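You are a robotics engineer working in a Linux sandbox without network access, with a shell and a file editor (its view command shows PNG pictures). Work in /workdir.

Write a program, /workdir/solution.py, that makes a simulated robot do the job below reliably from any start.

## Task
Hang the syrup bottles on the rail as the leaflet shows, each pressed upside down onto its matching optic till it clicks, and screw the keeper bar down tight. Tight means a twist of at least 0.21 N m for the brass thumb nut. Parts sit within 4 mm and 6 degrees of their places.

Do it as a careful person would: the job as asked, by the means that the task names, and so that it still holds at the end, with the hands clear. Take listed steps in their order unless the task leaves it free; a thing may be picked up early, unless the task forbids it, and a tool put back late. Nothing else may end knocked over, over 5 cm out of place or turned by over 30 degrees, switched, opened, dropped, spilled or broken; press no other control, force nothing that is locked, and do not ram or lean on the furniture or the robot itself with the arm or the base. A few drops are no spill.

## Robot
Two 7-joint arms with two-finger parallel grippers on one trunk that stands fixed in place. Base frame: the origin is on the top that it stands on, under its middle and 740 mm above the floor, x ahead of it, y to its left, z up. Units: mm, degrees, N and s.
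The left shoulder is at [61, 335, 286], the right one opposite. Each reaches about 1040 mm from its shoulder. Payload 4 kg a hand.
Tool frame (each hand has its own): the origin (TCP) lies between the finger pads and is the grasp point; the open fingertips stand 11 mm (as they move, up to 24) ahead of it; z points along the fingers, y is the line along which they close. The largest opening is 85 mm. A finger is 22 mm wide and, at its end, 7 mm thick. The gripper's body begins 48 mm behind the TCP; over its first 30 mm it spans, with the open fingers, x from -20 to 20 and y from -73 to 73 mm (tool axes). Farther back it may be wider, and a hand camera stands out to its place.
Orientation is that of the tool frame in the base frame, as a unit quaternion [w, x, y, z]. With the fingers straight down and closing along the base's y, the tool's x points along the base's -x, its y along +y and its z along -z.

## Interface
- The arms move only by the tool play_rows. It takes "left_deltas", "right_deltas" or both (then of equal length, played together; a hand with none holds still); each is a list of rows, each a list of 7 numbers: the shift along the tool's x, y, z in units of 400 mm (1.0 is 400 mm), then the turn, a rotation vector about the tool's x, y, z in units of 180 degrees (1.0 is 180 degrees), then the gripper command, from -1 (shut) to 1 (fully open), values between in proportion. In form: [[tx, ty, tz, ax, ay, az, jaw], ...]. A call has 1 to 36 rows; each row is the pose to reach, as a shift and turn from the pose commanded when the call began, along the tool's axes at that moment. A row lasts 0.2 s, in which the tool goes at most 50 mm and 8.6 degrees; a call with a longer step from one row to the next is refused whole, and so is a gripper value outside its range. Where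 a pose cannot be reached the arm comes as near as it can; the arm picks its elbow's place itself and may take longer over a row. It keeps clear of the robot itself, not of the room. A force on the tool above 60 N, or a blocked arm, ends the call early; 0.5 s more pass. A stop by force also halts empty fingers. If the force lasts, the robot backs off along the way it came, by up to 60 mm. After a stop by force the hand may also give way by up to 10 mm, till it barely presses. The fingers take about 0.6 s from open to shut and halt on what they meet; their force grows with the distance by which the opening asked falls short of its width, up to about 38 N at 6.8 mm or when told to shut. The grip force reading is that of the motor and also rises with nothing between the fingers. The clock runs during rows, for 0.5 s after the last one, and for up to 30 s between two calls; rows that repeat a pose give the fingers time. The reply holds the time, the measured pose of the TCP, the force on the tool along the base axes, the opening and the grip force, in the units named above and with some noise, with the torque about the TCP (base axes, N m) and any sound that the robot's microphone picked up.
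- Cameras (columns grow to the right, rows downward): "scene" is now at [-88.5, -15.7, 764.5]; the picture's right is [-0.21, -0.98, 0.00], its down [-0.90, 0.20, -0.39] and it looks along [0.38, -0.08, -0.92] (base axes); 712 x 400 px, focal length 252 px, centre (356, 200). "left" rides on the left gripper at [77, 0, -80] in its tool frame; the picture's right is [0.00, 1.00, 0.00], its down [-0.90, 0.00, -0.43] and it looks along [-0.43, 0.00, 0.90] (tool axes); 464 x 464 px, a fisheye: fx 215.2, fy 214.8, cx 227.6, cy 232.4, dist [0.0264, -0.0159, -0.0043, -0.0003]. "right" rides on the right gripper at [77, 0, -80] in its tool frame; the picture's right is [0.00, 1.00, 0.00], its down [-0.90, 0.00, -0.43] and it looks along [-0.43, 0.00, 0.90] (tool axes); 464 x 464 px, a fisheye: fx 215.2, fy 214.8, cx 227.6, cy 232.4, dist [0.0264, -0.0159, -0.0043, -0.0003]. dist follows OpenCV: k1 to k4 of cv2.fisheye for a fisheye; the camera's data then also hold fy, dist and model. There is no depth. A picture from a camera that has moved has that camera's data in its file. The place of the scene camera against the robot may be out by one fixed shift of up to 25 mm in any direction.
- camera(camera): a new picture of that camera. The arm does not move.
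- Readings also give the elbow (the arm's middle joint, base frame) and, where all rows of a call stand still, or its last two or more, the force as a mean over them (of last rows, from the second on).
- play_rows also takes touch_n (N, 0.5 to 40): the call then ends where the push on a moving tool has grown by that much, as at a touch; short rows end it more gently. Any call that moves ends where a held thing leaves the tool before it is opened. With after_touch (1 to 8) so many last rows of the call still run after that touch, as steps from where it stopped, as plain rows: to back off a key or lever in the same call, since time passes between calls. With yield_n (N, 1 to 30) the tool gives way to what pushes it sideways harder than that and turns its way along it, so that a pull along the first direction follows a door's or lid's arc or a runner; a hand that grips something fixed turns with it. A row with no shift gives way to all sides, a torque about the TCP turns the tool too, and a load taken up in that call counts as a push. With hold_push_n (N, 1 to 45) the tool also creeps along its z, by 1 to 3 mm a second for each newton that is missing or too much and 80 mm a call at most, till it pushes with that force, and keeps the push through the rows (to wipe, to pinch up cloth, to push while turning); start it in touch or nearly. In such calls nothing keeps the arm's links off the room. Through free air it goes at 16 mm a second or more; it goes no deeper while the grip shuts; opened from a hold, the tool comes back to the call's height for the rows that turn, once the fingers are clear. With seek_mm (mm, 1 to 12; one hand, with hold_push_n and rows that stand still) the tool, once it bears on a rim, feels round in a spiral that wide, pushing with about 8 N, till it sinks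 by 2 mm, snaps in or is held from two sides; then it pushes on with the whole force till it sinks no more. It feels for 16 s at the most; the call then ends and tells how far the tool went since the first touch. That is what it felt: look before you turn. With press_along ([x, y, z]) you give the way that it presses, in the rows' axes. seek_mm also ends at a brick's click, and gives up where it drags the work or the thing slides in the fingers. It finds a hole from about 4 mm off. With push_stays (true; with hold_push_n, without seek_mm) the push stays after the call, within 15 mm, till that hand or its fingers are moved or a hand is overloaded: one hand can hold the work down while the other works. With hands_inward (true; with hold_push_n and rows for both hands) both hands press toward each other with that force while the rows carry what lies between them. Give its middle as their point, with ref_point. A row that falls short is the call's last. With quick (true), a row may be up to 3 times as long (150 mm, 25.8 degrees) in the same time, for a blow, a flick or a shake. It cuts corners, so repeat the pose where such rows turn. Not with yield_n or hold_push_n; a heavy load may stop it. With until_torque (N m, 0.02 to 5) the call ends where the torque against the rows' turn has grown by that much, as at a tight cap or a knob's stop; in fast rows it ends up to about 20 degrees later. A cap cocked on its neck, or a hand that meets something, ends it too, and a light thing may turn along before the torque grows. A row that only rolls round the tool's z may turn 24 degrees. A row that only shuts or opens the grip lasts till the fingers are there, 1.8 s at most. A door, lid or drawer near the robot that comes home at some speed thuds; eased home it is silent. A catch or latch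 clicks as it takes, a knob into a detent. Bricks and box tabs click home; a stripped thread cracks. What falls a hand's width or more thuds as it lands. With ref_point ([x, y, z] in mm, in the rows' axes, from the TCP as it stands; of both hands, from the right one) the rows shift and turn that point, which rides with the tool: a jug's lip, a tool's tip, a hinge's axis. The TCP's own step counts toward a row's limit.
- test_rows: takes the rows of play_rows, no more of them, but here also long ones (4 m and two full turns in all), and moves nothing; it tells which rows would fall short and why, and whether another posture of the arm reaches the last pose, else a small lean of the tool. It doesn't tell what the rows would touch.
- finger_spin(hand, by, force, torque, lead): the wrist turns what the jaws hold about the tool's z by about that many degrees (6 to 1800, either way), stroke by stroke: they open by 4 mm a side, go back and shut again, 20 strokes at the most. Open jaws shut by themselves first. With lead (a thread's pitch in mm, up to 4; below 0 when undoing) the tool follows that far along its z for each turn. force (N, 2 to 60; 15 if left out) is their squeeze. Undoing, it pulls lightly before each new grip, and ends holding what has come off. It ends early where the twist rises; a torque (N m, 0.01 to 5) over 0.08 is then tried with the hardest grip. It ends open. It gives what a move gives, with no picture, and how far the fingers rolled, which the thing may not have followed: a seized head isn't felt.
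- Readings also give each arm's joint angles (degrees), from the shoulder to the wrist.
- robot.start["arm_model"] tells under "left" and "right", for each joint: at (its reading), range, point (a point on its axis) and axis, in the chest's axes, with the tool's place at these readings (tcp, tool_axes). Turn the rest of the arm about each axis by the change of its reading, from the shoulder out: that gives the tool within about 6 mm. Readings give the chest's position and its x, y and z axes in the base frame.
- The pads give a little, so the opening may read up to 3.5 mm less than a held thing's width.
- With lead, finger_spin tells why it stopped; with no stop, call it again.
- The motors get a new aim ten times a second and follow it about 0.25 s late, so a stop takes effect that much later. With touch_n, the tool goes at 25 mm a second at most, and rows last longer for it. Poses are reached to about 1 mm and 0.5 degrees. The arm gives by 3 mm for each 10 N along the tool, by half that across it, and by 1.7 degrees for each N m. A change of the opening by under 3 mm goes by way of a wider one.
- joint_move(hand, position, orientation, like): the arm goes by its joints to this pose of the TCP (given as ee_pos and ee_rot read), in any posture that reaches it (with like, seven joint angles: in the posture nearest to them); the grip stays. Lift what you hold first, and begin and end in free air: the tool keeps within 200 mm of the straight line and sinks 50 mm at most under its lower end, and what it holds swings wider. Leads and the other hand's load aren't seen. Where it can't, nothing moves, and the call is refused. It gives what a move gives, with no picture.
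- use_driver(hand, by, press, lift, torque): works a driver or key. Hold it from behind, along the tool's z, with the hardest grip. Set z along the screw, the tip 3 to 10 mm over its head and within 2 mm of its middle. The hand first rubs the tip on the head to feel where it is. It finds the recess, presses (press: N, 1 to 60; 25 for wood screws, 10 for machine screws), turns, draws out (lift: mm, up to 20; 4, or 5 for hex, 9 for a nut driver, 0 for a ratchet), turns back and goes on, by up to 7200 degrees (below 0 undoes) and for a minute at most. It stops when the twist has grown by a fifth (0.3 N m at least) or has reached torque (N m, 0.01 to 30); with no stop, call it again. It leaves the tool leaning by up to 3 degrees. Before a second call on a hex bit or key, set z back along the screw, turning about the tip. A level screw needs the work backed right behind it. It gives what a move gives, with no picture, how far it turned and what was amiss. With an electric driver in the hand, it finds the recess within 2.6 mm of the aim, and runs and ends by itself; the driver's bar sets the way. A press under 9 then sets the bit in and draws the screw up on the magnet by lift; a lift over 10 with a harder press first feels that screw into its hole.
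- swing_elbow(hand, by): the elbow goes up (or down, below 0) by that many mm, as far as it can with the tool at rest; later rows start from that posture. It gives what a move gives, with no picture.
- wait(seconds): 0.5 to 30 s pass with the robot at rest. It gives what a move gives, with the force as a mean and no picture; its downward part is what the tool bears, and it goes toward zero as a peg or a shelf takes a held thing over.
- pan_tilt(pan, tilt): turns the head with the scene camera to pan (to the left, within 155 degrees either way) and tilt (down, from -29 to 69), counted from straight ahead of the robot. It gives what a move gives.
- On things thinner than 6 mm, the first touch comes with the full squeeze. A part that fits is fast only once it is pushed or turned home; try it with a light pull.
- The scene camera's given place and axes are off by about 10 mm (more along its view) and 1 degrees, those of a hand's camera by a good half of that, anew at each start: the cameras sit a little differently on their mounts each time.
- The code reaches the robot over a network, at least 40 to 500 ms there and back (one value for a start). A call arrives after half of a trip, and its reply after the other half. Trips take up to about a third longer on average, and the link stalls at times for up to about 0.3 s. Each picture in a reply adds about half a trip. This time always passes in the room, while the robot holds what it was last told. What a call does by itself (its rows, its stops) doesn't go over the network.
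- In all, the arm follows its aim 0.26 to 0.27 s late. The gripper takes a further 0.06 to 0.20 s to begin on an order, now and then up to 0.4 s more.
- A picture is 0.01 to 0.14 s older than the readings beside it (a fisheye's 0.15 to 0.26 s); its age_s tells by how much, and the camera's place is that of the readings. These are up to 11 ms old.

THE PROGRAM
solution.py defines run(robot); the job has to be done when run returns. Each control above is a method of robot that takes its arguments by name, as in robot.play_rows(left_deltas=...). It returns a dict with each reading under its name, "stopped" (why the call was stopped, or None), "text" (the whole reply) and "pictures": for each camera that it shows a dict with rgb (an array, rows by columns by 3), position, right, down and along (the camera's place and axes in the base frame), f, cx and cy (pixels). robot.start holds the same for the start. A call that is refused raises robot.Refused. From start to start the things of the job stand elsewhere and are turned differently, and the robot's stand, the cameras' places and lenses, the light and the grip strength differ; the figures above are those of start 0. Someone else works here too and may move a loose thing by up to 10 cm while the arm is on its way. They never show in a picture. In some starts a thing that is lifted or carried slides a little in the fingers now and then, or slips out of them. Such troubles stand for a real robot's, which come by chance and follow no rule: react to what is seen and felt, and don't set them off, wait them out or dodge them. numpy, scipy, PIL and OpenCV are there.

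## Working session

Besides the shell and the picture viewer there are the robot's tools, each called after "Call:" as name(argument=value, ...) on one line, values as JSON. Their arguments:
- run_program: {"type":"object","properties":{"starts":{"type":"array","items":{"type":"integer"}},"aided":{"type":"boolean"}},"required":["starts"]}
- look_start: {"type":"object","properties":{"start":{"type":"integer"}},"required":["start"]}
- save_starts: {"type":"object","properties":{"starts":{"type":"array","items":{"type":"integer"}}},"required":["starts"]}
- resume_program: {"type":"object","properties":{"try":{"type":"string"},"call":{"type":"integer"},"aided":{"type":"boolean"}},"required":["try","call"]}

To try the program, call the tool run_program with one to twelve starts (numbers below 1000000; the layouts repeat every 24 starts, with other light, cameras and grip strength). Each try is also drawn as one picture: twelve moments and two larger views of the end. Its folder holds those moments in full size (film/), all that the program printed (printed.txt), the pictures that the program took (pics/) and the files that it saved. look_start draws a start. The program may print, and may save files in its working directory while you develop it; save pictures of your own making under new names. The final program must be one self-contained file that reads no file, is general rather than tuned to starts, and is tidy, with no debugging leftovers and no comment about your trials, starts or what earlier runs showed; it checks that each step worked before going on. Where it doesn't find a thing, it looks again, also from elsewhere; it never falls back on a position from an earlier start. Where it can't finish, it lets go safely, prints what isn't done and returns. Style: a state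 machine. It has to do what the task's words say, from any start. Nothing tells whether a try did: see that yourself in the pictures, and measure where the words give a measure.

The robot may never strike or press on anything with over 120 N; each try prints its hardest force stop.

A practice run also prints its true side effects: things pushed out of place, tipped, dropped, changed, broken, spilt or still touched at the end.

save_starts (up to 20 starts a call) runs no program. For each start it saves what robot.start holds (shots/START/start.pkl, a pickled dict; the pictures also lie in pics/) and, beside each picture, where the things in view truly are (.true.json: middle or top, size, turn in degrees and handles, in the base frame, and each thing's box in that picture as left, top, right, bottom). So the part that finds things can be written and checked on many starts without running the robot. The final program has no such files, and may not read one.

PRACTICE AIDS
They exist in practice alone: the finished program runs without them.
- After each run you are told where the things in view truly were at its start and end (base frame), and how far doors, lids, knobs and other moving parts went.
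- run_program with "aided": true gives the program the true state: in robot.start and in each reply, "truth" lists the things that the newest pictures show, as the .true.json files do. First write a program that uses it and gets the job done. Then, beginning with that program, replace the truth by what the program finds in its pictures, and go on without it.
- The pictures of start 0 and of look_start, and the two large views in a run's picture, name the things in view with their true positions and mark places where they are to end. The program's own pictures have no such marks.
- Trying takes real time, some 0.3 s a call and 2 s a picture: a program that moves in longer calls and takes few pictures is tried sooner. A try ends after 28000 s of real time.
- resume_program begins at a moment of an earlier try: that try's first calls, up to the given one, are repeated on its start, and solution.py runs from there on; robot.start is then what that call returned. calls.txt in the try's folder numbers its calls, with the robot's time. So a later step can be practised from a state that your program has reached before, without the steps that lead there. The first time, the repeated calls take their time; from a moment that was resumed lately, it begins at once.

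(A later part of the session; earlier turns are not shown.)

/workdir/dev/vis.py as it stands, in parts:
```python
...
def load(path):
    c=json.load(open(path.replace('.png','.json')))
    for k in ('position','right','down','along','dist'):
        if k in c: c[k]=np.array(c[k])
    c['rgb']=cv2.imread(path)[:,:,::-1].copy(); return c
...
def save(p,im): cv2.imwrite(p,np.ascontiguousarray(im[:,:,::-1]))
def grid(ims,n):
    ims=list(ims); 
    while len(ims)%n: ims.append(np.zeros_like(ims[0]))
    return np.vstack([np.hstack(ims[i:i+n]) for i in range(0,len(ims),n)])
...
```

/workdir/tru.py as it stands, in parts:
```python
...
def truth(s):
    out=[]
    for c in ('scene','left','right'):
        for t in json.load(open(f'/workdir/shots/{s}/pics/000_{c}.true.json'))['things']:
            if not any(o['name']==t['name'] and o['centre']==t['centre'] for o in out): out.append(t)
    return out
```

```bash
cd /workdir; cat dev/p1.py; cat dev/lib0.py; cat dev/k1.py; cat tru.py; cat dev/vis.py
```

```text
from core import *
import pickle,time,sys
from tru import truth
np.set_printoptions(suppress=True,precision=0,linewidth=160)
ST=pickle.load(open('dev/stands.pkl','rb')); ST[12]=np.array([177,-208,0])
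def world(s):
    T=[]
    for t in truth(s):
        k=t['name'].split()[-1]; x,y,z=t['centre']; yaw=t['yaw']-90; col=t['name'].split()[0]
        if k=='leaflet': continue
        if k=='optic': at=upright(x,y,0,yaw)@upright(9,0)
        elif k=='bottle': at=upright(x,y,0,yaw+180)
        elif k=='bar': at=upright(x,y,z-4,yaw)
        else: at=upright(x,y,0,yaw)
        T.append(Thing(k,SHAPES[k],at,col))
    return T
PARK={'left':np.array([-45,5,0,85,0,90,0.]),'right':np.array([-50,5,0,85,0,90,0.])}
def balls(arm,q):
    tool,l=arm.links(q); tb=tool_balls(85)
    col=[(*arm.shoulder[:2],z,56) for z in (30,90,150,210)]
    return np.vstack([np.column_stack([l[0],arm.LINK_RADII]),np.column_stack([apply(tool[0],tb[:,:3]),tb[:,3]]),col])
if __name__=='__main__':
  for s in map(int,sys.argv[1:]):
    d=pickle.load(open(f'shots/{s}/start.pkl','rb')); A={h:Arm(h,d) for h in HANDS}
    stand=Thing('stand',SHAPES['stand'],upright(ST[s][0],ST[s][1],0,ST[s][2])); T=world(s); t0=time.time(); line=[]
    for kind in ('bracket','optic','bottle','sleeve','bar','nut'):
        H=HANDLING[kind]; parts=[t for t in T if t.kind==kind]
        ys={'bracket':[88,0,-88],'sleeve':[155,-155],'nut':[155,-155],'bar':[0]}.get(kind) or [{'green':88,'yellow':0,'red':-88}[t.colour] for t in parts]
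        if kind in('bracket','sleeve','nut'): parts.sort(key=lambda t:-t.at[1,3])
        def ends(h,t,at,rise,back):
            ob=[o for o in T if o is not t]+[stand]+mast(); oth=balls(A[HANDS[1-HANDS.index(h)]],PARK[HANDS[1-HANDS.index(h)]])
            sp=Space(A[h],ob,oth,stand.at[0,3]-390,H.opening); G=at@H.grips
            r=rate_strokes(A[h],[(sp,G),(sp,shifted(G,[0,0,rise])),(sp,G@pose((0,0,-back/2))),(sp,G@pose((0,0,-back)))])
            m=np.full(len(G),-99.)
            for i,me,q in r[::-1]: m[i]=me
            return m
        for t,y in zip(parts,ys):
            txt=f'{kind[:3]}{y:+d}:'
            for h in HANDS:
                a=ends(h,t,t.at,50,55); b=ends(h,t,stand.at@seat(kind,y),H.rise,45)
                if kind in ('sleeve','nut'):
                    L=np.round(H.grips[:,2,0],2); both=max(min(a[L==l].max(),b[L==l].max())-H.costs[L==l].min() for l in set(L))
                else: both=(np.minimum(a,b)-H.costs).max()
                f=lambda v:'--' if v<-50 else f'{v:.0f}'
                txt+=f'{h[0]}({f((a-H.costs).max())},{f((b-H.costs).max())},{f(both)})'
            line.append(txt)
        for t,y in zip(parts,ys): t.at=stand.at@seat(kind,y)
    print(s,f'{time.time()-t0:.0f}s',' '.join(line))
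import numpy as np, cv2, pickle, time
from scipy.spatial.transform import Rotation as Rot
def unit(v):
    v=np.asarray(v,float); return v/np.linalg.norm(v)
def q2R(q): return Rot.from_quat([q[1],q[2],q[3],q[0]]).as_matrix()
def R2q(R):
    x,y,z,w=Rot.from_matrix(R).as_quat(); return [float(w),float(x),float(y),float(z)]
def rv(axis,deg): return Rot.from_rotvec(unit(axis)*np.radians(deg)).as_matrix()
def frame(z,x):
    z=unit(z); x=np.asarray(x,float); x=unit(x-z*(x@z)); return np.column_stack([x,np.cross(z,x),z])
def down(az): return frame([0,0,-1],[np.cos(np.radians(az)),np.sin(np.radians(az)),0])
CAMP=np.array([77.,0,-80]); CAMR=np.column_stack([[0,1,0],[-0.9024,0,-0.4308],[-0.4308,0,0.9024]])
def cam_pose(pos,target,up=(0,0,1)):
    a=unit(np.array(target,float)-pos); r=unit(np.cross(a,up)); d=np.cross(a,r)
    R=np.column_stack([r,d,a])@CAMR.T
    R=Rot.from_matrix(R).as_matrix()
    return np.array(pos,float)-R@CAMP,R
class Kin:
    def __init__(s,m,chest):
        s.at=np.array(m['at']); s.pt=np.array(m['point'])+chest; s.ax=np.array([unit(a) for a in m['axis']])
        s.tcp=np.array(m['tcp'])+chest; s.R=Rot.from_matrix(np.array(m['tool_axes']).T).as_matrix(); s.lim=np.array(m['range'])
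    def fk(s,q):
        R=np.eye(3); t=np.zeros(3); P=[];A=[]
        for i in range(7):
            P.append(R@s.pt[i]+t); A.append(R@s.ax[i])
            Ri=Rot.from_rotvec(s.ax[i]*np.radians(q[i]-s.at[i])).as_matrix()
            t=t+R@(s.pt[i]-Ri@s.pt[i]); R=R@Ri
        return R@s.tcp+t,R@s.R,np.array(P),np.array(A)
    def ik(s,p,R,q0,it=60):
        q=np.array(q0,float)
        for _ in range(it):
            pp,RR,P,A=s.fk(q)
            e=np.r_[(p-pp)/300,Rot.from_matrix(R@RR.T).as_rotvec()]
            if np.abs(e).max()<1e-4: return q
            J=np.vstack([np.cross(A,pp-P).T/300,A.T])
            dq=J.T@np.linalg.solve(J@J.T+1e-3*np.eye(6),e)
            dq*=min(1,0.4/np.abs(dq).max())
            q=np.clip(q+np.degrees(dq),s.lim[:,0]+2,s.lim[:,1]-2)
        return None
    def sols(s,p,R,n=40,seed=0):
        rg=np.random.default_rng(seed); out=[]
        for _ in range(n):
            q=s.ik(p,R,rg.uniform(s.lim[:,0],s.lim[:,1])*0.8)
            if q is not None: out.append(q)
        return out
class Bot:
    def __init__(s,robot):
        s.r=robot; s.last=robot.start; s.jaw={'left':1.,'right':1.}; s.n=0; s.verbose=True
    def pose(s,h): return np.array(s.last[h+'_ee_pos']),q2R(s.last[h+'_ee_rot'])
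    def call(s,name,**k):
        r=getattr(s.r,name)(**k); 
        if 'left_ee_pos' in r: s.last=r
        s.n+=1
        return r
    def show(s,h,tag=''):
        l=s.last; print(s.n,tag,h,'t',l['time'],'p',l[h+'_ee_pos'],'q',l[h+'_joint angles'],'F',l[h+'_ft_force'],'T',l[h+'_wrist_torque'],'w',l[h+'_gripper_width'],l[h+'_finger_force'],'elb',l[h+'_elbow'],'stop',l['stopped'])
    def move(s,h,p=None,R=None,jaw=None,step=40,astep=7.5,hold=0,**k):
        p0,R0=s.pose(h)
        p=p0 if p is None else np.array(p,float); R=R0 if R is None else R
        if jaw is not None: s.jaw[h]=jaw
        d=R0.T@(p-p0); w=Rot.from_matrix(R0.T@R).as_rotvec()
        n=int(max(1,np.ceil(np.linalg.norm(d)/step),np.ceil(np.degrees(np.linalg.norm(w))/astep)))
        m=min(n,36-hold)
        rows=[[*map(float,d*(i/n)/400),*map(float,w*(i/n)/np.pi),s.jaw[h]] for i in range(1,m+1)]
        rows+=[rows[-1]]*hold
        r=s.call('play_rows',**{h+'_deltas':rows},**k)
        if s.verbose: s.show(h,'move')
        if m<n and not r['stopped']: return s.move(h,p,R,None,step,astep,hold,**k)
        return r
    def jm(s,h,p,R,like=None):
        k={} if like is None else {'like':[float(a) for a in like]}
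        try:
            r=s.call('joint_move',hand=h,position=[float(a) for a in p],orientation=R2q(R),**k); s.show(h,'jm'); return True
        except s.r.Refused as e:
            print('refused',h,p,e); return False
    def pic(s,c):
        r=s.call('camera',camera=c); return r['pictures'][c]
def rot_about(axis, ang):
    """Rotation matrices about one unit axis by an array of angles (radians)."""
    k = np.array([[0, -axis[2], axis[1]], [axis[2], 0, -axis[0]], [-axis[1], axis[0], 0]])
    ang = np.asarray(ang, float)[..., None, None]
    return np.eye(3) + np.sin(ang) * k + (1 - np.cos(ang)) * (k @ k)
EX,EY,EZ=np.eye(3)
class BK:
    UPPER, FORE, HAND = 420.8, 314.4, 309.5
    def __init__(self, hand, start):
        m = start['arm_model'][hand]
        chest = np.array(start['chest position'])
        self.at = np.array(m['at']); self.points = np.array(m['point']) + chest
        self.axes = np.array([unit(a) for a in m['axis']])
        self.tcp = np.array(m['tcp']) + chest
        self.rot = Rot.from_matrix(np.array(m['tool_axes']).T).as_matrix()
        self.limit = np.array(m['range'], float)
        s = 1 if hand == 'left' else -1
        self.sign = np.array([-s, 1, s, 1, s, 1, s])
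        self.shoulder = np.array([*self.points[0, :2], self.points[1, 2]])
    def forward(self, q):
        q = np.atleast_2d(q); n = len(q)
        R = np.broadcast_to(np.eye(3), (n, 3, 3)); t = np.zeros((n, 3))
        P = np.empty((n, 7, 3)); A = np.empty((n, 7, 3))
        for i in range(7):
            P[:, i] = R @ self.points[i] + t; A[:, i] = R @ self.axes[i]
            R = R @ rot_about(self.axes[i], np.radians(q[:, i] - self.at[i]))
            t = P[:, i] - R @ self.points[i]
        return R @ self.tcp + t, R @ self.rot, P, A
    def refine(self, p, R, q, rounds=8):
        q = np.array(np.atleast_2d(q), float)
        for i in range(rounds + 1):
            pp, RR, P, A = self.forward(q)
            e = np.hstack([(p - pp) / 300, Rot.from_matrix(R @ RR.transpose(0, 2, 1)).as_rotvec()])
            err = np.abs(e).max(1)
            if i == rounds or err.max() < 3e-4: break
            J = np.concatenate([np.cross(A, pp[:, None] - P) / 300, A], 2)
            dq = (J @ np.linalg.solve(J.transpose(0, 2, 1) @ J + 3e-4 * np.eye(6), e[..., None]))[..., 0]
            q += np.degrees(dq * np.minimum(1, 0.4 / (np.abs(dq).max(1, keepdims=True) + 1e-9)))
        return q, err < 2e-3
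    def room(self, q):
        return np.minimum(q - self.limit[:, 0], self.limit[:, 1] - q).min(-1)
    def postures(self, p, R, swings=np.arange(-100, 101, 20), margin=4):
        p = np.atleast_2d(p); R = np.asarray(R).reshape(-1, 3, 3)
        idx = np.repeat(np.arange(len(p)), len(swings)); psi = np.radians(np.tile(swings, len(p)))[:, None]
        v = (p - self.HAND * R[:, :, 2] - self.shoulder)[idx]
        d = np.linalg.norm(v, axis=1, keepdims=True); v = v / d
        cs = np.clip((self.UPPER ** 2 + d ** 2 - self.FORE ** 2) / (2 * self.UPPER * d), -1, 0.999)
        up = EZ - v * v[:, 2:]; up /= np.linalg.norm(up, axis=1, keepdims=True) + 1e-9
        upper = cs * v + np.sqrt(1 - cs ** 2) * (np.cos(psi) * up + np.sin(psi) * np.cross(v, up))
        fore = v * d - self.UPPER * upper; fore /= np.linalg.norm(fore, axis=1, keepdims=True)
        a1, a2 = np.arctan2(upper[:, 1], upper[:, 0]), np.arccos(np.clip(upper[:, 2], -1, 1))
        M = rot_about(EZ, a1) @ rot_about(EY, a2)
        f = np.einsum('nji,nj->ni', M, fore)
        a3, a4 = np.arctan2(f[:, 1], f[:, 0]), np.arccos(np.clip(f[:, 2], -1, 1))
        W = (M @ rot_about(EZ, a3) @ rot_about(EY, a4)).transpose(0, 2, 1) @ R[idx] @ np.diag([-1., -1, 1])
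        a = np.degrees(np.column_stack([a1, a2, a3, a4, np.arctan2(W[:, 1, 2], W[:, 0, 2]), np.arccos(np.clip(W[:, 2, 2], -1, 1)), np.arctan2(W[:, 2, 1], -W[:, 2, 0])]))
        a = np.vstack([a, a * [1, -1, 1, 1, 1, 1, 1] + [180, 0, 180, 0, 0, 0, 0]])
        a = np.vstack([a, a * [1, 1, 1, 1, 1, -1, 1] + [0, 0, 0, 0, 180, 0, 180]])
        q = (a * self.sign + 180) % 360 - 180; idx = np.tile(idx, 4)
        keep = (self.room(q) > -4) & (np.tile(d[:, 0], 4) < self.UPPER + self.FORE)
        q, idx = q[keep], idx[keep]
        if not len(q): return q, idx
        q, ok = self.refine(p[idx], R[idx], q)
        ok &= self.room(q) > margin
        return q[ok], idx[ok]
import json,glob,numpy as np
def truth(s):
    out=[]
    for c in ('scene','left','right'):
        for t in json.load(open(f'/workdir/shots/{s}/pics/000_{c}.true.json'))['things']:
            if not any(o['name']==t['name'] and o['centre']==t['centre'] for o in out): out.append(t)
    return out
import json,cv2,numpy as np,glob
def load(path):
    c=json.load(open(path.replace('.png','.json')))
    for k in ('position','right','down','along','dist'):
        if k in c: c[k]=np.array(c[k])
    c['rgb']=cv2.imread(path)[:,:,::-1].copy(); return c
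def proj(c,P):
    d=np.asarray(P,float)-c['position']; x=d@c['right']; y=d@c['down']; z=d@c['along']
    if 'dist' in c:
        r=np.hypot(x,y)+1e-9; t=np.arctan2(r,z); k=c['dist']; td=t*(1+k[0]*t**2+k[1]*t**4+k[2]*t**6+k[3]*t**8)
        return np.stack([c['cx']+c['f']*td*x/r,c['cy']+c['fy']*td*y/r],-1)
    return np.stack([c['cx']+c['f']*x/z,c['cy']+c['f']*y/z],-1)
def ortho(c,O,U,V,w,h,s):
    u,v=np.meshgrid((np.arange(int(w*s))+.5)/s-w/2,(np.arange(int(h*s))+.5)/s-h/2)
    P=np.array(O)+u[...,None]*np.array(U)+v[...,None]*np.array(V)
    m=proj(c,P).astype(np.float32)
    return cv2.remap(c['rgb'],m[...,0],m[...,1],cv2.INTER_CUBIC)
def save(p,im): cv2.imwrite(p,np.ascontiguousarray(im[:,:,::-1]))
def grid(ims,n):
    ims=list(ims); 
    while len(ims)%n: ims.append(np.zeros_like(ims[0]))
    return np.vstack([np.hstack(ims[i:i+n]) for i in range(0,len(ims),n)])
def up(im,s): return cv2.resize(im,None,fx=s,fy=s,interpolation=cv2.INTER_CUBIC)
def ruled(c,O,U,V,w,h,s,step=10,g=0.8):
    im=(255*(ortho(c,O,U,V,w,h,s)/255.)**g).astype(np.uint8); O=np.array(O,float)
    u0=O@np.array(U); v0=O@np.array(V); ov=im.copy()
    for u in np.arange(np.ceil((u0-w/2)/step)*step,u0+w/2,step):
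        x=int((u-u0+w/2)*s); cv2.line(ov,(x,0),(x,im.shape[0]),(0,255,255),1)
    for v in np.arange(np.ceil((v0-h/2)/step)*step,v0+h/2,step):
        y=int((v-v0+h/2)*s); cv2.line(ov,(0,y),(im.shape[1],y),(0,255,255),1)
    im=cv2.addWeighted(im,.8,ov,.2,0)
    for u in np.arange(np.ceil((u0-w/2)/step/2)*step*2,u0+w/2,step*2): cv2.putText(im,f'{u:.0f}',(int((u-u0+w/2)*s)-8,10),0,.35,(255,0,255),1)
    for v in np.arange(np.ceil((v0-h/2)/step/2)*step*2,v0+h/2,step*2): cv2.putText(im,f'{v:.0f}',(0,int((v-v0+h/2)*s)+4),0,.35,(255,0,255),1)
    return im
def cal(c,M):
    T=np.eye(4); T[:3,:3]=np.column_stack([c['right'],c['down'],c['along']]); T[:3,3]=c['position']; T=T@M
    c=dict(c); c['right'],c['down'],c['along'],c['position']=T[:3,:4].T; return c
```

View /workdir/start0/pics/000_scene.png

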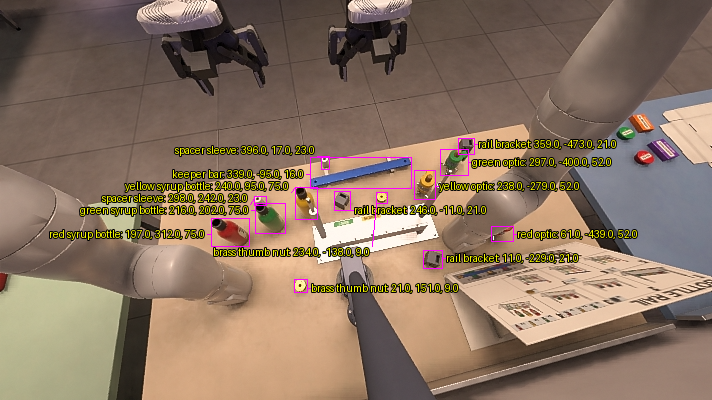

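```bash
cd /workdir; ls v | head -100; ls runs/*/pics | head -80; cat dev/bundle.py
```

```text
a.png
b.png
c.png
runs/001_start1/pics:
000_left.json
000_left.png
000_right.json
000_right.png
000_scene.json
000_scene.png

runs/004_start9/pics:
000_left.json
000_left.png
000_right.json
000_right.png
000_scene.json
000_scene.png
005_right.json
005_right.png
007_right.json
007_right.png
010_right.json
010_right.png
012_right.json
012_right.png
014_right.json
014_right.png
017_right.json
017_right.png
019_right.json
019_right.png

runs/005_start22/pics:
000_left.json
000_left.png
000_right.json
000_right.png
000_scene.json
000_scene.png
006_right.json
006_right.png
012_right.json
012_right.png
019_right.json
019_right.png
026_left.json
026_left.png
032_left.json
032_left.png
039_left.json
039_left.png
046_left.json
046_left.png
052_left.json
052_left.png
059_left.json
059_left.png

runs/006_start22/pics:
000_left.json
000_left.png
000_right.json
000_right.png
000_scene.json
000_scene.png
005_right.json
005_right.png
008_right.json
008_right.png
011_right.json
011_right.png
013_right.json
013_right.png
022_left.json
022_left.png
024_left.json
024_left.png
026_left.json
026_left.png
029_left.json
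029_left.png
031_left.json
import sys; sys.path.insert(0,'/workdir')
from core import *
import dev.shapes as S, dev.vis as V, glob, copy
np.set_printoptions(suppress=True,precision=2,linewidth=160)
import core
def fixcount(fn,D,Dn):
    # build with D but sample counts of Dn
    rec=[]; orig=Shape._count
    Shape._count=lambda s,l:(rec.append(orig(s,l)) or rec[-1]); fn(Dn)
    it=iter(rec); Shape._count=lambda s,l:next(it); out=fn(D); Shape._count=orig
    return out
def palm(w=85.3):
    s=Shape(); tip=11
    for sg in (1,-1):
        s.box((-10,10),(sg*(w/2+6),sg*(w/2+16)),(-40,2),'')
        s.box((-19,19),(sg*(w/2-6),sg*(w/2+30)),(-70,-28),'')
        s.box((-20,20),(sg*8,sg*(w/2+30)),(-90,-48),'')
    s.box((-38,38),(-45,45),(-160,-68),'')
    return s
def bundle(views,things,D,free,mounts,reaches=(6,5,4,3,3,2,2,1.5,1.5),mount_sig=(8,8,8,1.5,1.5,1.5)):
    # things: Thing with .fn, .sig, .prior, .views(optional)
    keys=list(free); nk=len(keys); D00=dict(D)
    for reach in reaches:
        n=nk+12+6*len(things); H=np.zeros((n,n)); g=np.zeros(n); tot=0; cnt=0
        alt={}
        for t in things:
            t.shape=t.fn(D)
        for ti,t in enumerate(things):
            if t.fn not in alt:
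                alt[t.fn]=[]
                for k,key in enumerate(keys):
                    D2=dict(D); D2[key]+=.1; s2=fixcount(t.fn,D2,D)
                    if np.abs(s2.points-t.shape.points).max()>1e-6 or s2.outlines!=t.shape.outlines: alt[t.fn].append((k,s2))
            for v in views:
                if t not in v.things: continue
                r=edge_terms(v,t,v.things,reach)
                if r is None: continue
                idx,miss,w,Jt,Jm=r; J=np.zeros((len(idx),n)); eye=apply(inverse(v.place_of(t)),v.camera[:3,3])
                P=t.shape.edges(eye)[0][idx]
                for k,s2 in alt[t.fn]: J[:,k]=np.sum((s2.edges(eye)[0][idx]-P)/.1*Jt[:,:3],1)
                m=nk+6*HANDS.index(v.hand); J[:,m:m+6]=Jm; m=nk+12+6*ti; J[:,m:m+6]=Jt
                w=w/(1+(miss/(0.25*reach))**2)
                H+=J.T@(J*w[:,None]); g+=J.T@(w*miss); tot+=(w*miss**2).sum(); cnt+=w.sum()
        d=np.r_[[D00[k]-D[k] for k in keys],*[-untwist(mounts[h]) for h in HANDS],*[untwist(inverse(t.at)@t.prior) for t in things]]
        sig=np.r_[[3.]*nk,mount_sig,mount_sig,*[t.sig for t in things]]
        H+=np.diag(1/sig**2); g+=d/sig**2
        x=np.linalg.solve(H,g)
        for k,key in enumerate(keys): D[key]+=x[k]
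        for i,h in enumerate(HANDS): mounts[h]=mounts[h]@twist(x[nk+6*i:nk+6*i+6])
        for i,t in enumerate(things): t.at=t.at@twist(x[nk+12+6*i:nk+18+6*i])
    print('rms',np.sqrt(tot/cnt),cnt)
    for t in things: t.shape=t.fn(D)
    return dict(zip(keys,np.sqrt(np.diag(np.linalg.inv(H)))))
def draw(v,things,s=2,crop=None,gam=.8):
    im=(255*(v.rgb/255)**gam).astype(np.uint8); x0,y0,x1,y1=crop or (0,0,464,464)
    im=np.ascontiguousarray(V.up(im[y0:y1,x0:x1],s))
    for t in things:
        if t.hand not in (None,v.hand): continue
        _,_,px,_=v.edges(t,things)
        for p in (px-[x0,y0]+.5)*s-.5:
            cv2.circle(im,(int(round(p[0]*16)),int(round(p[1]*16))),12,(0,255,255) if t.kind!='grip' else (255,0,255),-1,cv2.LINE_AA,4)
    return im
def mk(kind,fn,at,sig,hand=None):
    t=Thing(kind,fn(S.D0),at); t.fn=fn; t.sig=np.array(sig,float); t.prior=at.copy(); t.hand=hand; return t
def lv(run,f,mounts):
    p=glob.glob(f'/workdir/runs/{run}_*/pics/{f}_*.png')[0]
    return View(V.load(p),'left' if 'left' in p else 'right',mounts)
```

```bash
cd /workdir; export OMP_NUM_THREADS=1; python -c "
import dev.vis as V,glob
f=sorted(glob.glob('runs/006_start22/pics/*t.png'))+sorted(glob.glob('runs/007_start22/pics/*t.png'));print(f)
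ims=[V.load(p)['rgb'] for p in f if '000_' not in p]
V.save('v/a.png',V.grid(ims[:12],4))
ims=[V.load(p)['rgb'] for p in sorted(glob.glob('runs/004_start9/pics/*t.png'))]
V.save('v/b.png',V.grid(ims[1:9],4))
"
```

```text
['runs/006_start22/pics/000_left.png', 'runs/006_start22/pics/000_right.png', 'runs/006_start22/pics/005_right.png', 'runs/006_start22/pics/008_right.png', 'runs/006_start22/pics/011_right.png', 'runs/006_start22/pics/013_right.png', 'runs/006_start22/pics/022_left.png', 'runs/006_start22/pics/024_left.png', 'runs/006_start22/pics/026_left.png', 'runs/006_start22/pics/029_left.png', 'runs/006_start22/pics/031_left.png', 'runs/006_start22/pics/036_left.png', 'runs/006_start22/pics/047_left.png', 'runs/006_start22/pics/050_left.png', 'runs/006_start22/pics/053_left.png', 'runs/006_start22/pics/055_left.png', 'runs/006_start22/pics/064_right.png', 'runs/006_start22/pics/066_right.png', 'runs/006_start22/pics/068_right.png', 'runs/006_start22/pics/071_right.png', 'runs/006_start22/pics/073_right.png', 'runs/006_start22/pics/078_right.png', 'runs/007_start22/pics/000_left.png', 'runs/007_start22/pics/000_right.png', 'runs/007_start22/pics/016_right.png', 'runs/007_start22/pics/019_right.png', 'runs/007_start22/pics/021_right.png', 'runs/007_start22/pics/023_right.png', 'runs/007_start22/pics/026_right.png', 'runs/007_start22/pics/028_right.png', 'runs/007_start22/pics/033_right.png', 'runs/007_start22/pics/040_right.png', 'runs/007_start22/pics/044_right.png', 'runs/007_start22/pics/047_right.png', 'runs/007_start22/pics/051_right.png', 'runs/007_start22/pics/055_right.png', 'runs/007_start22/pics/058_right.png', 'runs/007_start22/pics/062_right.png', 'runs/007_start22/pics/065_right.png', 'runs/007_start22/pics/069_right.png']
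```

View /workdir/v/a.png

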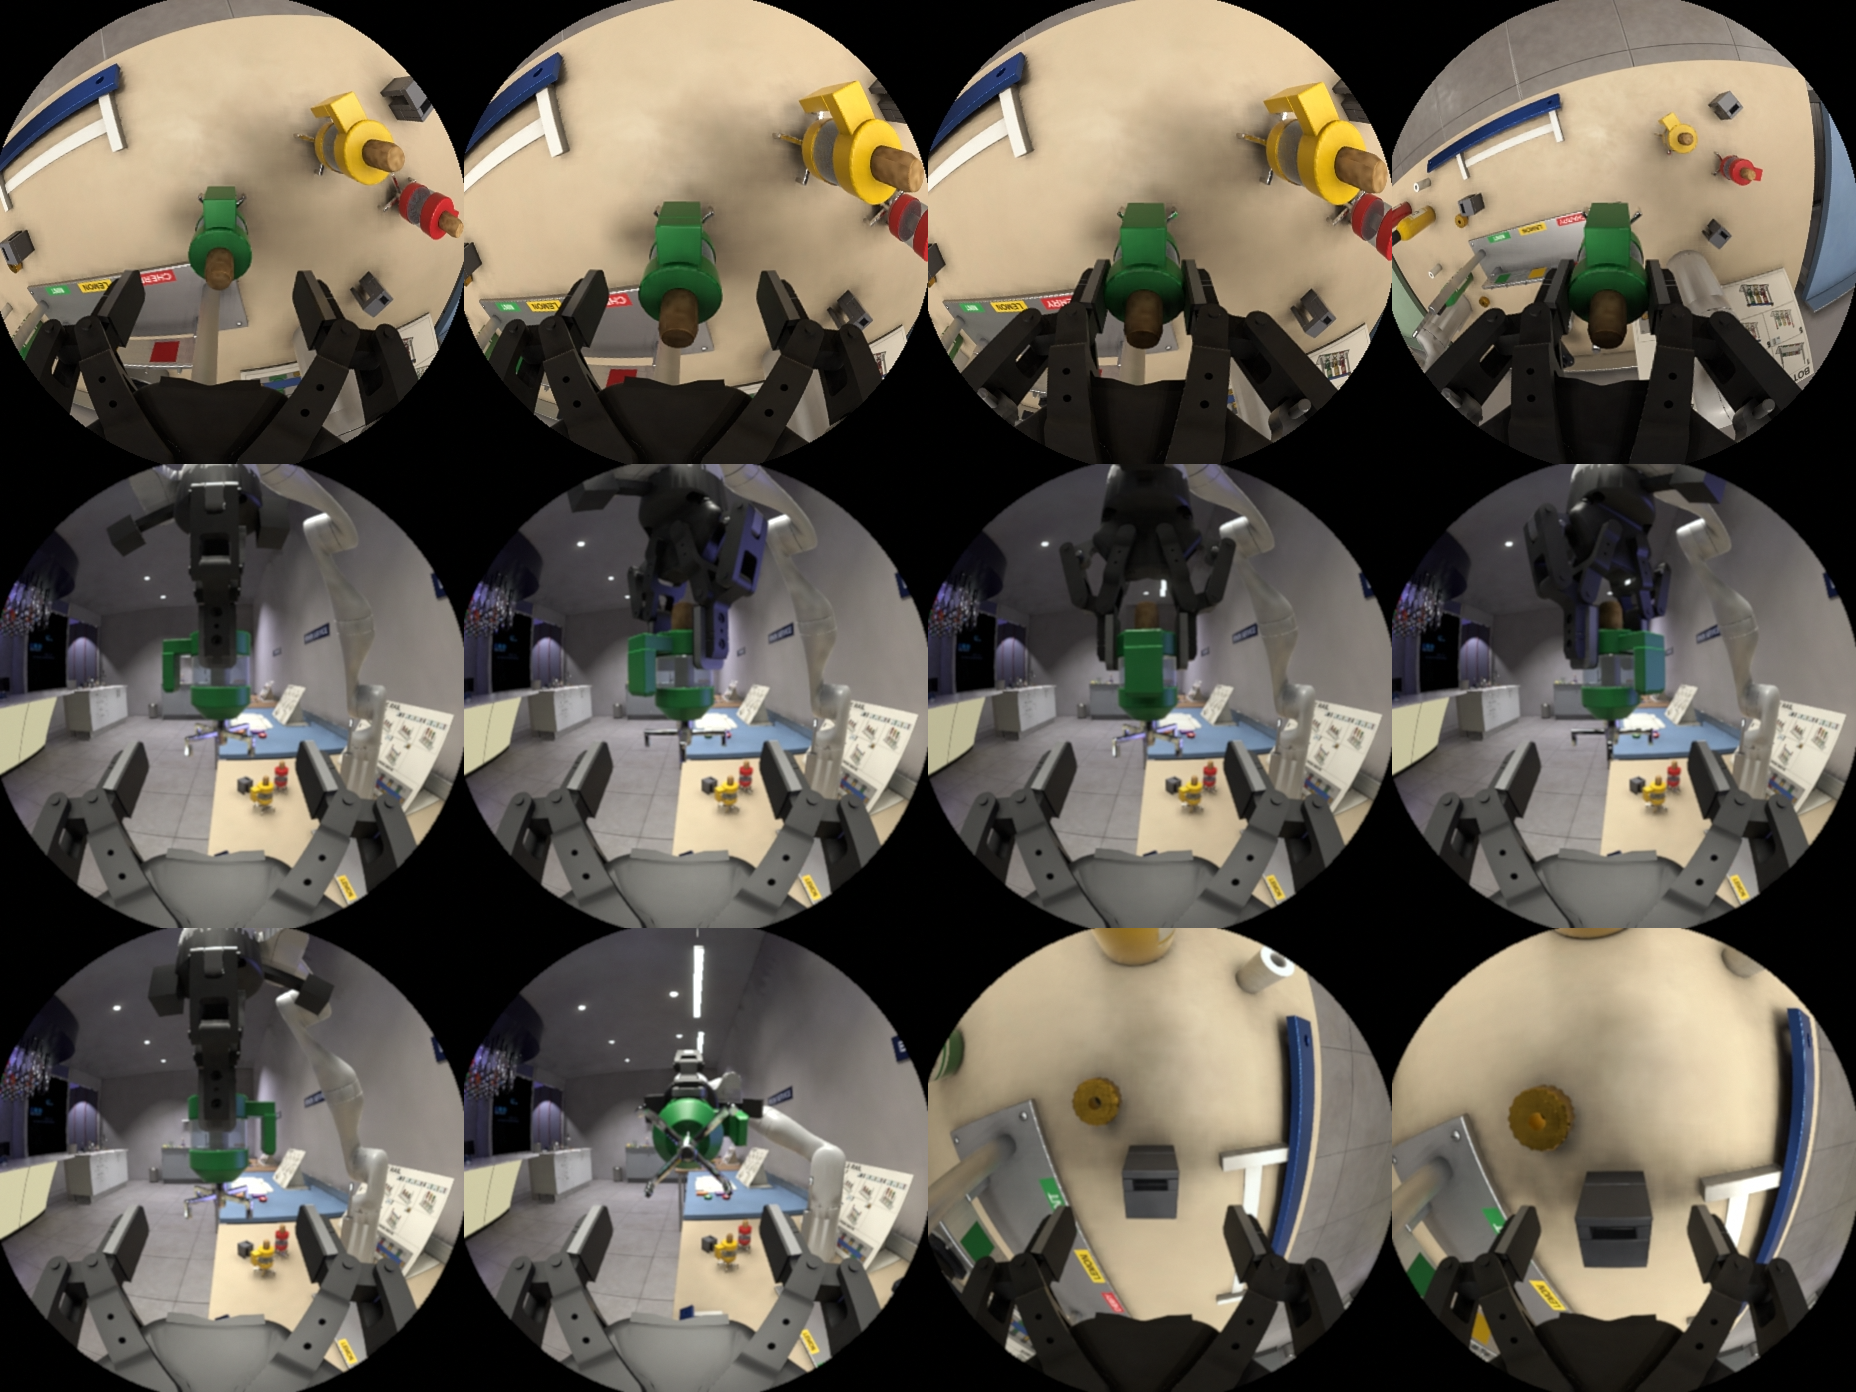

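View /workdir/v/b.png

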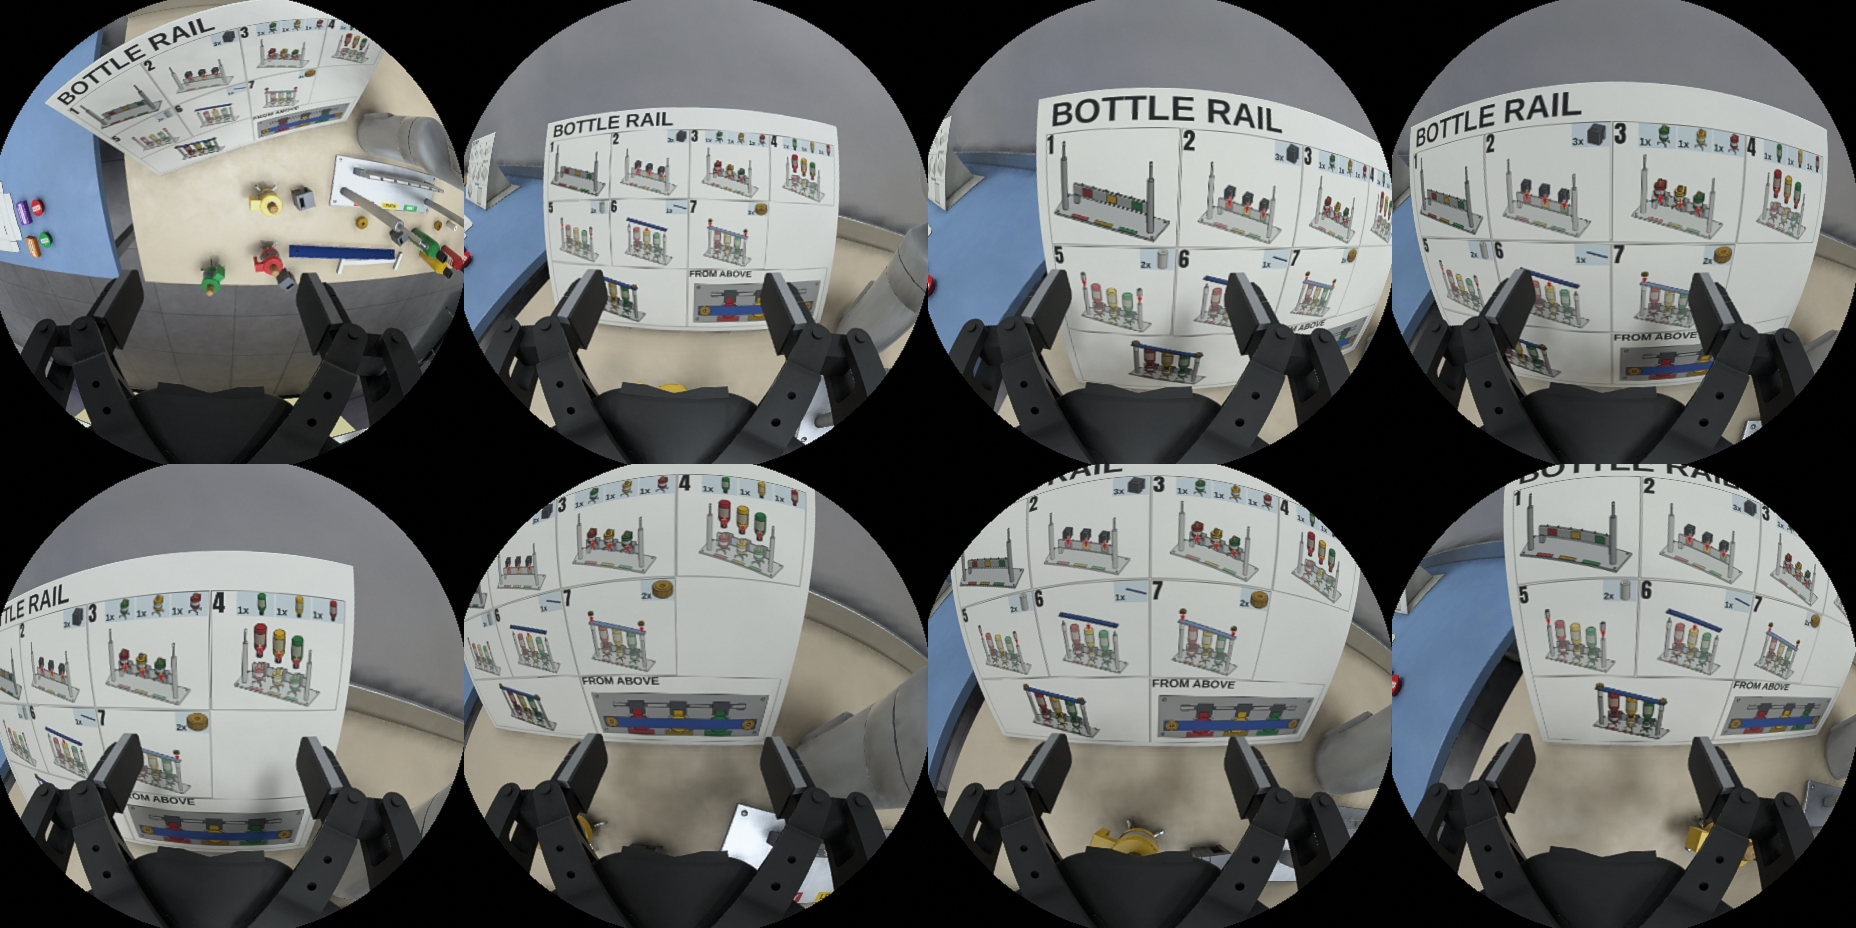

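```bash
cd /workdir; export OMP_NUM_THREADS=1; python -c "
from tru import truth
for s in range(24):
    T=truth(s)
    print(s,len(T),[(t['centre'],t['yaw'],t.get('size')) for t in T if 'leaf' in t['name']],[(t['centre'],t['yaw'],t.get('size')) for t in T if 'bar' in t['name']])
for t in truth(22): print(t)
"; cat runs/008_start3/calls.txt | head -30; ls runs/008_start3
```

```text
0 14 [] [([339.0, -95.0, 16.0], 92.0, [344.0, 30.0, 8.0])]
1 14 [] [([423.0, -210.0, 16.0], 87.0, [344.0, 30.0, 8.0])]
2 14 [] [([397.0, -284.0, 16.0], 93.0, [344.0, 30.0, 8.0])]
3 14 [] [([374.0, -269.0, 16.0], 89.0, [344.0, 30.0, 8.0])]
4 14 [] [([390.0, -85.0, 11.0], 90.0, [344.0, 30.0, 8.0])]
5 14 [] [([400.0, -240.0, 16.0], 90.0, [344.0, 30.0, 8.0])]
6 14 [] [([417.0, -247.0, 16.0], 88.0, [344.0, 30.0, 8.0])]
7 14 [] [([400.0, -240.0, 16.0], 90.0, [344.0, 30.0, 8.0])]
8 14 [] [([424.0, -239.0, 16.0], 92.0, [344.0, 30.0, 8.0])]
9 15 [([19.0, -638.0, 133.0], 109.0, [420.0, 193.0, 265.0])] [([364.0, -338.0, 12.0], 87.0, [344.0, 30.0, 8.0])]
10 14 [] [([419.0, -269.0, 16.0], 88.0, [344.0, 30.0, 8.0])]
11 14 [] [([399.0, -271.0, 16.0], 90.0, [344.0, 30.0, 8.0])]
12 14 [] [([424.0, -237.0, 16.0], 90.0, [344.0, 30.0, 8.0])]
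13 14 [] [([400.0, -240.0, 16.0], 90.0, [344.0, 30.0, 8.0])]
14 14 [] [([426.0, -210.0, 16.0], 86.0, [344.0, 30.0, 8.0])]
15 14 [] [([417.0, -245.0, 16.0], 90.0, [344.0, 30.0, 8.0])]
16 14 [] [([420.0, -271.0, 16.0], 86.0, [344.0, 30.0, 8.0])]
17 14 [] [([415.0, -271.0, 16.0], 95.0, [344.0, 30.0, 8.0])]
18 14 [] [([403.0, -241.0, 16.0], 94.0, [344.0, 30.0, 8.0])]
19 14 [] [([400.0, -240.0, 16.0], 90.0, [344.0, 30.0, 8.0])]
20 14 [] [([388.0, -247.0, 16.0], 94.0, [344.0, 30.0, 8.0])]
21 14 [] [([409.0, -203.0, 16.0], 90.0, [344.0, 30.0, 8.0])]
22 14 [] [([440.0, 4.0, 11.0], 90.0, [344.0, 30.0, 8.0])]
23 14 [] [([422.0, -207.0, 16.0], 90.0, [344.0, 30.0, 8.0])]
{'name': 'rail bracket', 'centre': [376.0, -438.0, 21.0], 'size': [34.0, 37.0, 42.0], 'yaw': -56.0, 'tilt': 0, 'foot_top_z': [0.0, 42.0], 'box': [472, 152, 492, 171]}
{'name': 'red optic', 'centre': [267.0, -434.0, 52.0], 'size': [45.0, 61.0, 103.0], 'yaw': 164.0, 'tilt': 0, 'foot_top_z': [0.0, 103.0], 'box': [476, 176, 508, 201]}
{'name': 'rail bracket', 'centre': [140.0, -395.0, 21.0], 'size': [34.0, 37.0, 42.0], 'yaw': 42.0, 'tilt': 0, 'foot_top_z': [0.0, 42.0], 'box': [475, 220, 490, 233]}
{'name': 'yellow optic', 'centre': [340.0, -332.0, 52.0], 'size': [45.0, 61.0, 103.0], 'yaw': -67.0, 'tilt': 0, 'foot_top_z': [0.0, 103.0], 'box': [443, 154, 467, 185]}
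{'name': 'rail bracket', 'centre': [316.0, 72.0, 21.0], 'size': [34.0, 37.0, 42.0], 'yaw': 171.0, 'tilt': 0, 'foot_top_z': [0.0, 42.0], 'box': [321, 174, 335, 190]}
{'name': 'green optic', 'centre': [290.0, -229.0, 52.0], 'size': [45.0, 61.0, 103.0], 'yaw': -103.0, 'tilt': 0, 'foot_top_z': [0.0, 103.0], 'box': [414, 169, 434, 197]}
{'name': 'spacer sleeve', 'centre': [187.0, 322.0, 23.0], 'size': [22.0, 21.0, 45.0], 'yaw': 49.0, 'tilt': 0, 'foot_top_z': [0.0, 45.0], 'box': [236, 217, 249, 229]}
{'name': 'spacer sleeve', 'centre': [409.0, 206.0, 23.0], 'size': [22.0, 21.0, 45.0], 'yaw': 86.0, 'tilt': 0, 'foot_top_z': [0.0, 45.0], 'box': [282, 152, 292, 165]}
{'name': 'keeper bar', 'centre': [440.0, 4.0, 11.0], 'size': [344.0, 30.0, 8.0], 'yaw': 90.0, 'tilt': 30, 'foot_top_z': [0.0, 22.0], 'box': [297, 147, 399, 155]}
{'name': 'red syrup bottle', 'centre': [379.0, 348.0, 75.0], 'size': [50.0, 50.0, 150.0], 'yaw': -57.0, 'tilt': 180, 'foot_top_z': [0.0, 150.0], 'box': [221, 140, 252, 177]}
{'name': 'yellow syrup bottle', 'centre': [335.0, 246.0, 75.0], 'size': [50.0, 50.0, 150.0], 'yaw': -74.0, 'tilt': 180, 'foot_top_z': [0.0, 150.0], 'box': [255, 152, 282, 188]}
{'name': 'green syrup bottle', 'centre': [147.0, 221.0, 75.0], 'size': [50.0, 50.0, 150.0], 'yaw': -99.0, 'tilt': 180, 'foot_top_z': [0.0, 150.0], 'box': [257, 215, 286, 245]}
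{'name': 'brass thumb nut', 'centre': [290.0, 131.0, 9.0], 'size': [32.0, 30.0, 18.0], 'yaw': -150.0, 'tilt': 0, 'foot_top_z': [0.0, 18.0], 'box': [306, 186, 315, 197]}
{'name': 'brass thumb nut', 'centre': [57.0, 208.0, 9.0], 'size': [32.0, 30.0, 18.0], 'yaw': -135.0, 'tilt': 0, 'foot_top_z': [0.0, 18.0], 'box': [273, 261, 285, 273]}
1 1.3 s play_rows
2 10.6 s joint_move
3 10.9 s camera
4 12.8 s wait
5 13.1 s camera
6 14.8 s play_rows
7 15.1 s camera
8 16.2 s play_rows
9 16.4 s camera
10 17.6 s play_rows
11 17.9 s camera
12 23.6 s joint_move
13 23.9 s camera
14 25.7 s wait
15 26.1 s camera
16 27.6 s play_rows
17 27.9 s camera
18 29.0 s play_rows
19 29.3 s camera
20 30.5 s play_rows
21 30.8 s camera
22 33.2 s joint_move
23 33.6 s camera
24 35.5 s wait
25 35.9 s camera
26 37.4 s play_rows
27 37.7 s camera
28 38.8 s play_rows
29 39.1 s camera
30 40.2 s play_rows
calls.txt
film
film.png
pics
printed.txt
solution.py
```

```bash
cd /workdir; export OMP_NUM_THREADS=1; python -c "
import dev.vis as V,glob,pickle
ims=[V.load(f'shots/{s}/pics/000_{c}.png')['rgb'] for s in (0,2,9,12,15,20) for c in ('left','right')]
V.save('v/a.png',V.grid(ims,4))
ims=[V.load(f'shots/{s}/pics/000_scene.png')['rgb'][::2,::2] for s in range(24)]
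V.save('v/b.png',V.grid(ims,5))
for s in range(0,24,3):
    d=pickle.load(open(f'shots/{s}/start.pkl','rb')); print(d['left_ee_pos'],d['right_ee_pos'],d['head pan, tilt'])
"
```

```text
[344.9, 150.2, 411.7] [361.4, -104.6, 381.6] [-12.4, 67.3]
[376.2, -9.1, 475.3] [375.2, -535.0, 379.7] [-13.3, 62.8]
[455.2, -63.6, 384.0] [379.4, -499.4, 404.5] [-32.6, 59.1]
[459.9, -10.0, 373.9] [171.7, -661.8, 373.9] [-22.3, 60.9]
[459.1, -23.6, 407.8] [298.9, -453.8, 456.9] [-29.2, 63.9]
[373.9, -41.2, 456.0] [255.5, -276.0, 469.9] [-28.8, 63.0]
[453.3, -76.7, 348.1] [333.4, -429.1, 427.3] [-20.9, 63.7]
[374.8, -33.3, 459.1] [300.6, -452.6, 461.2] [-23.0, 63.4]
```

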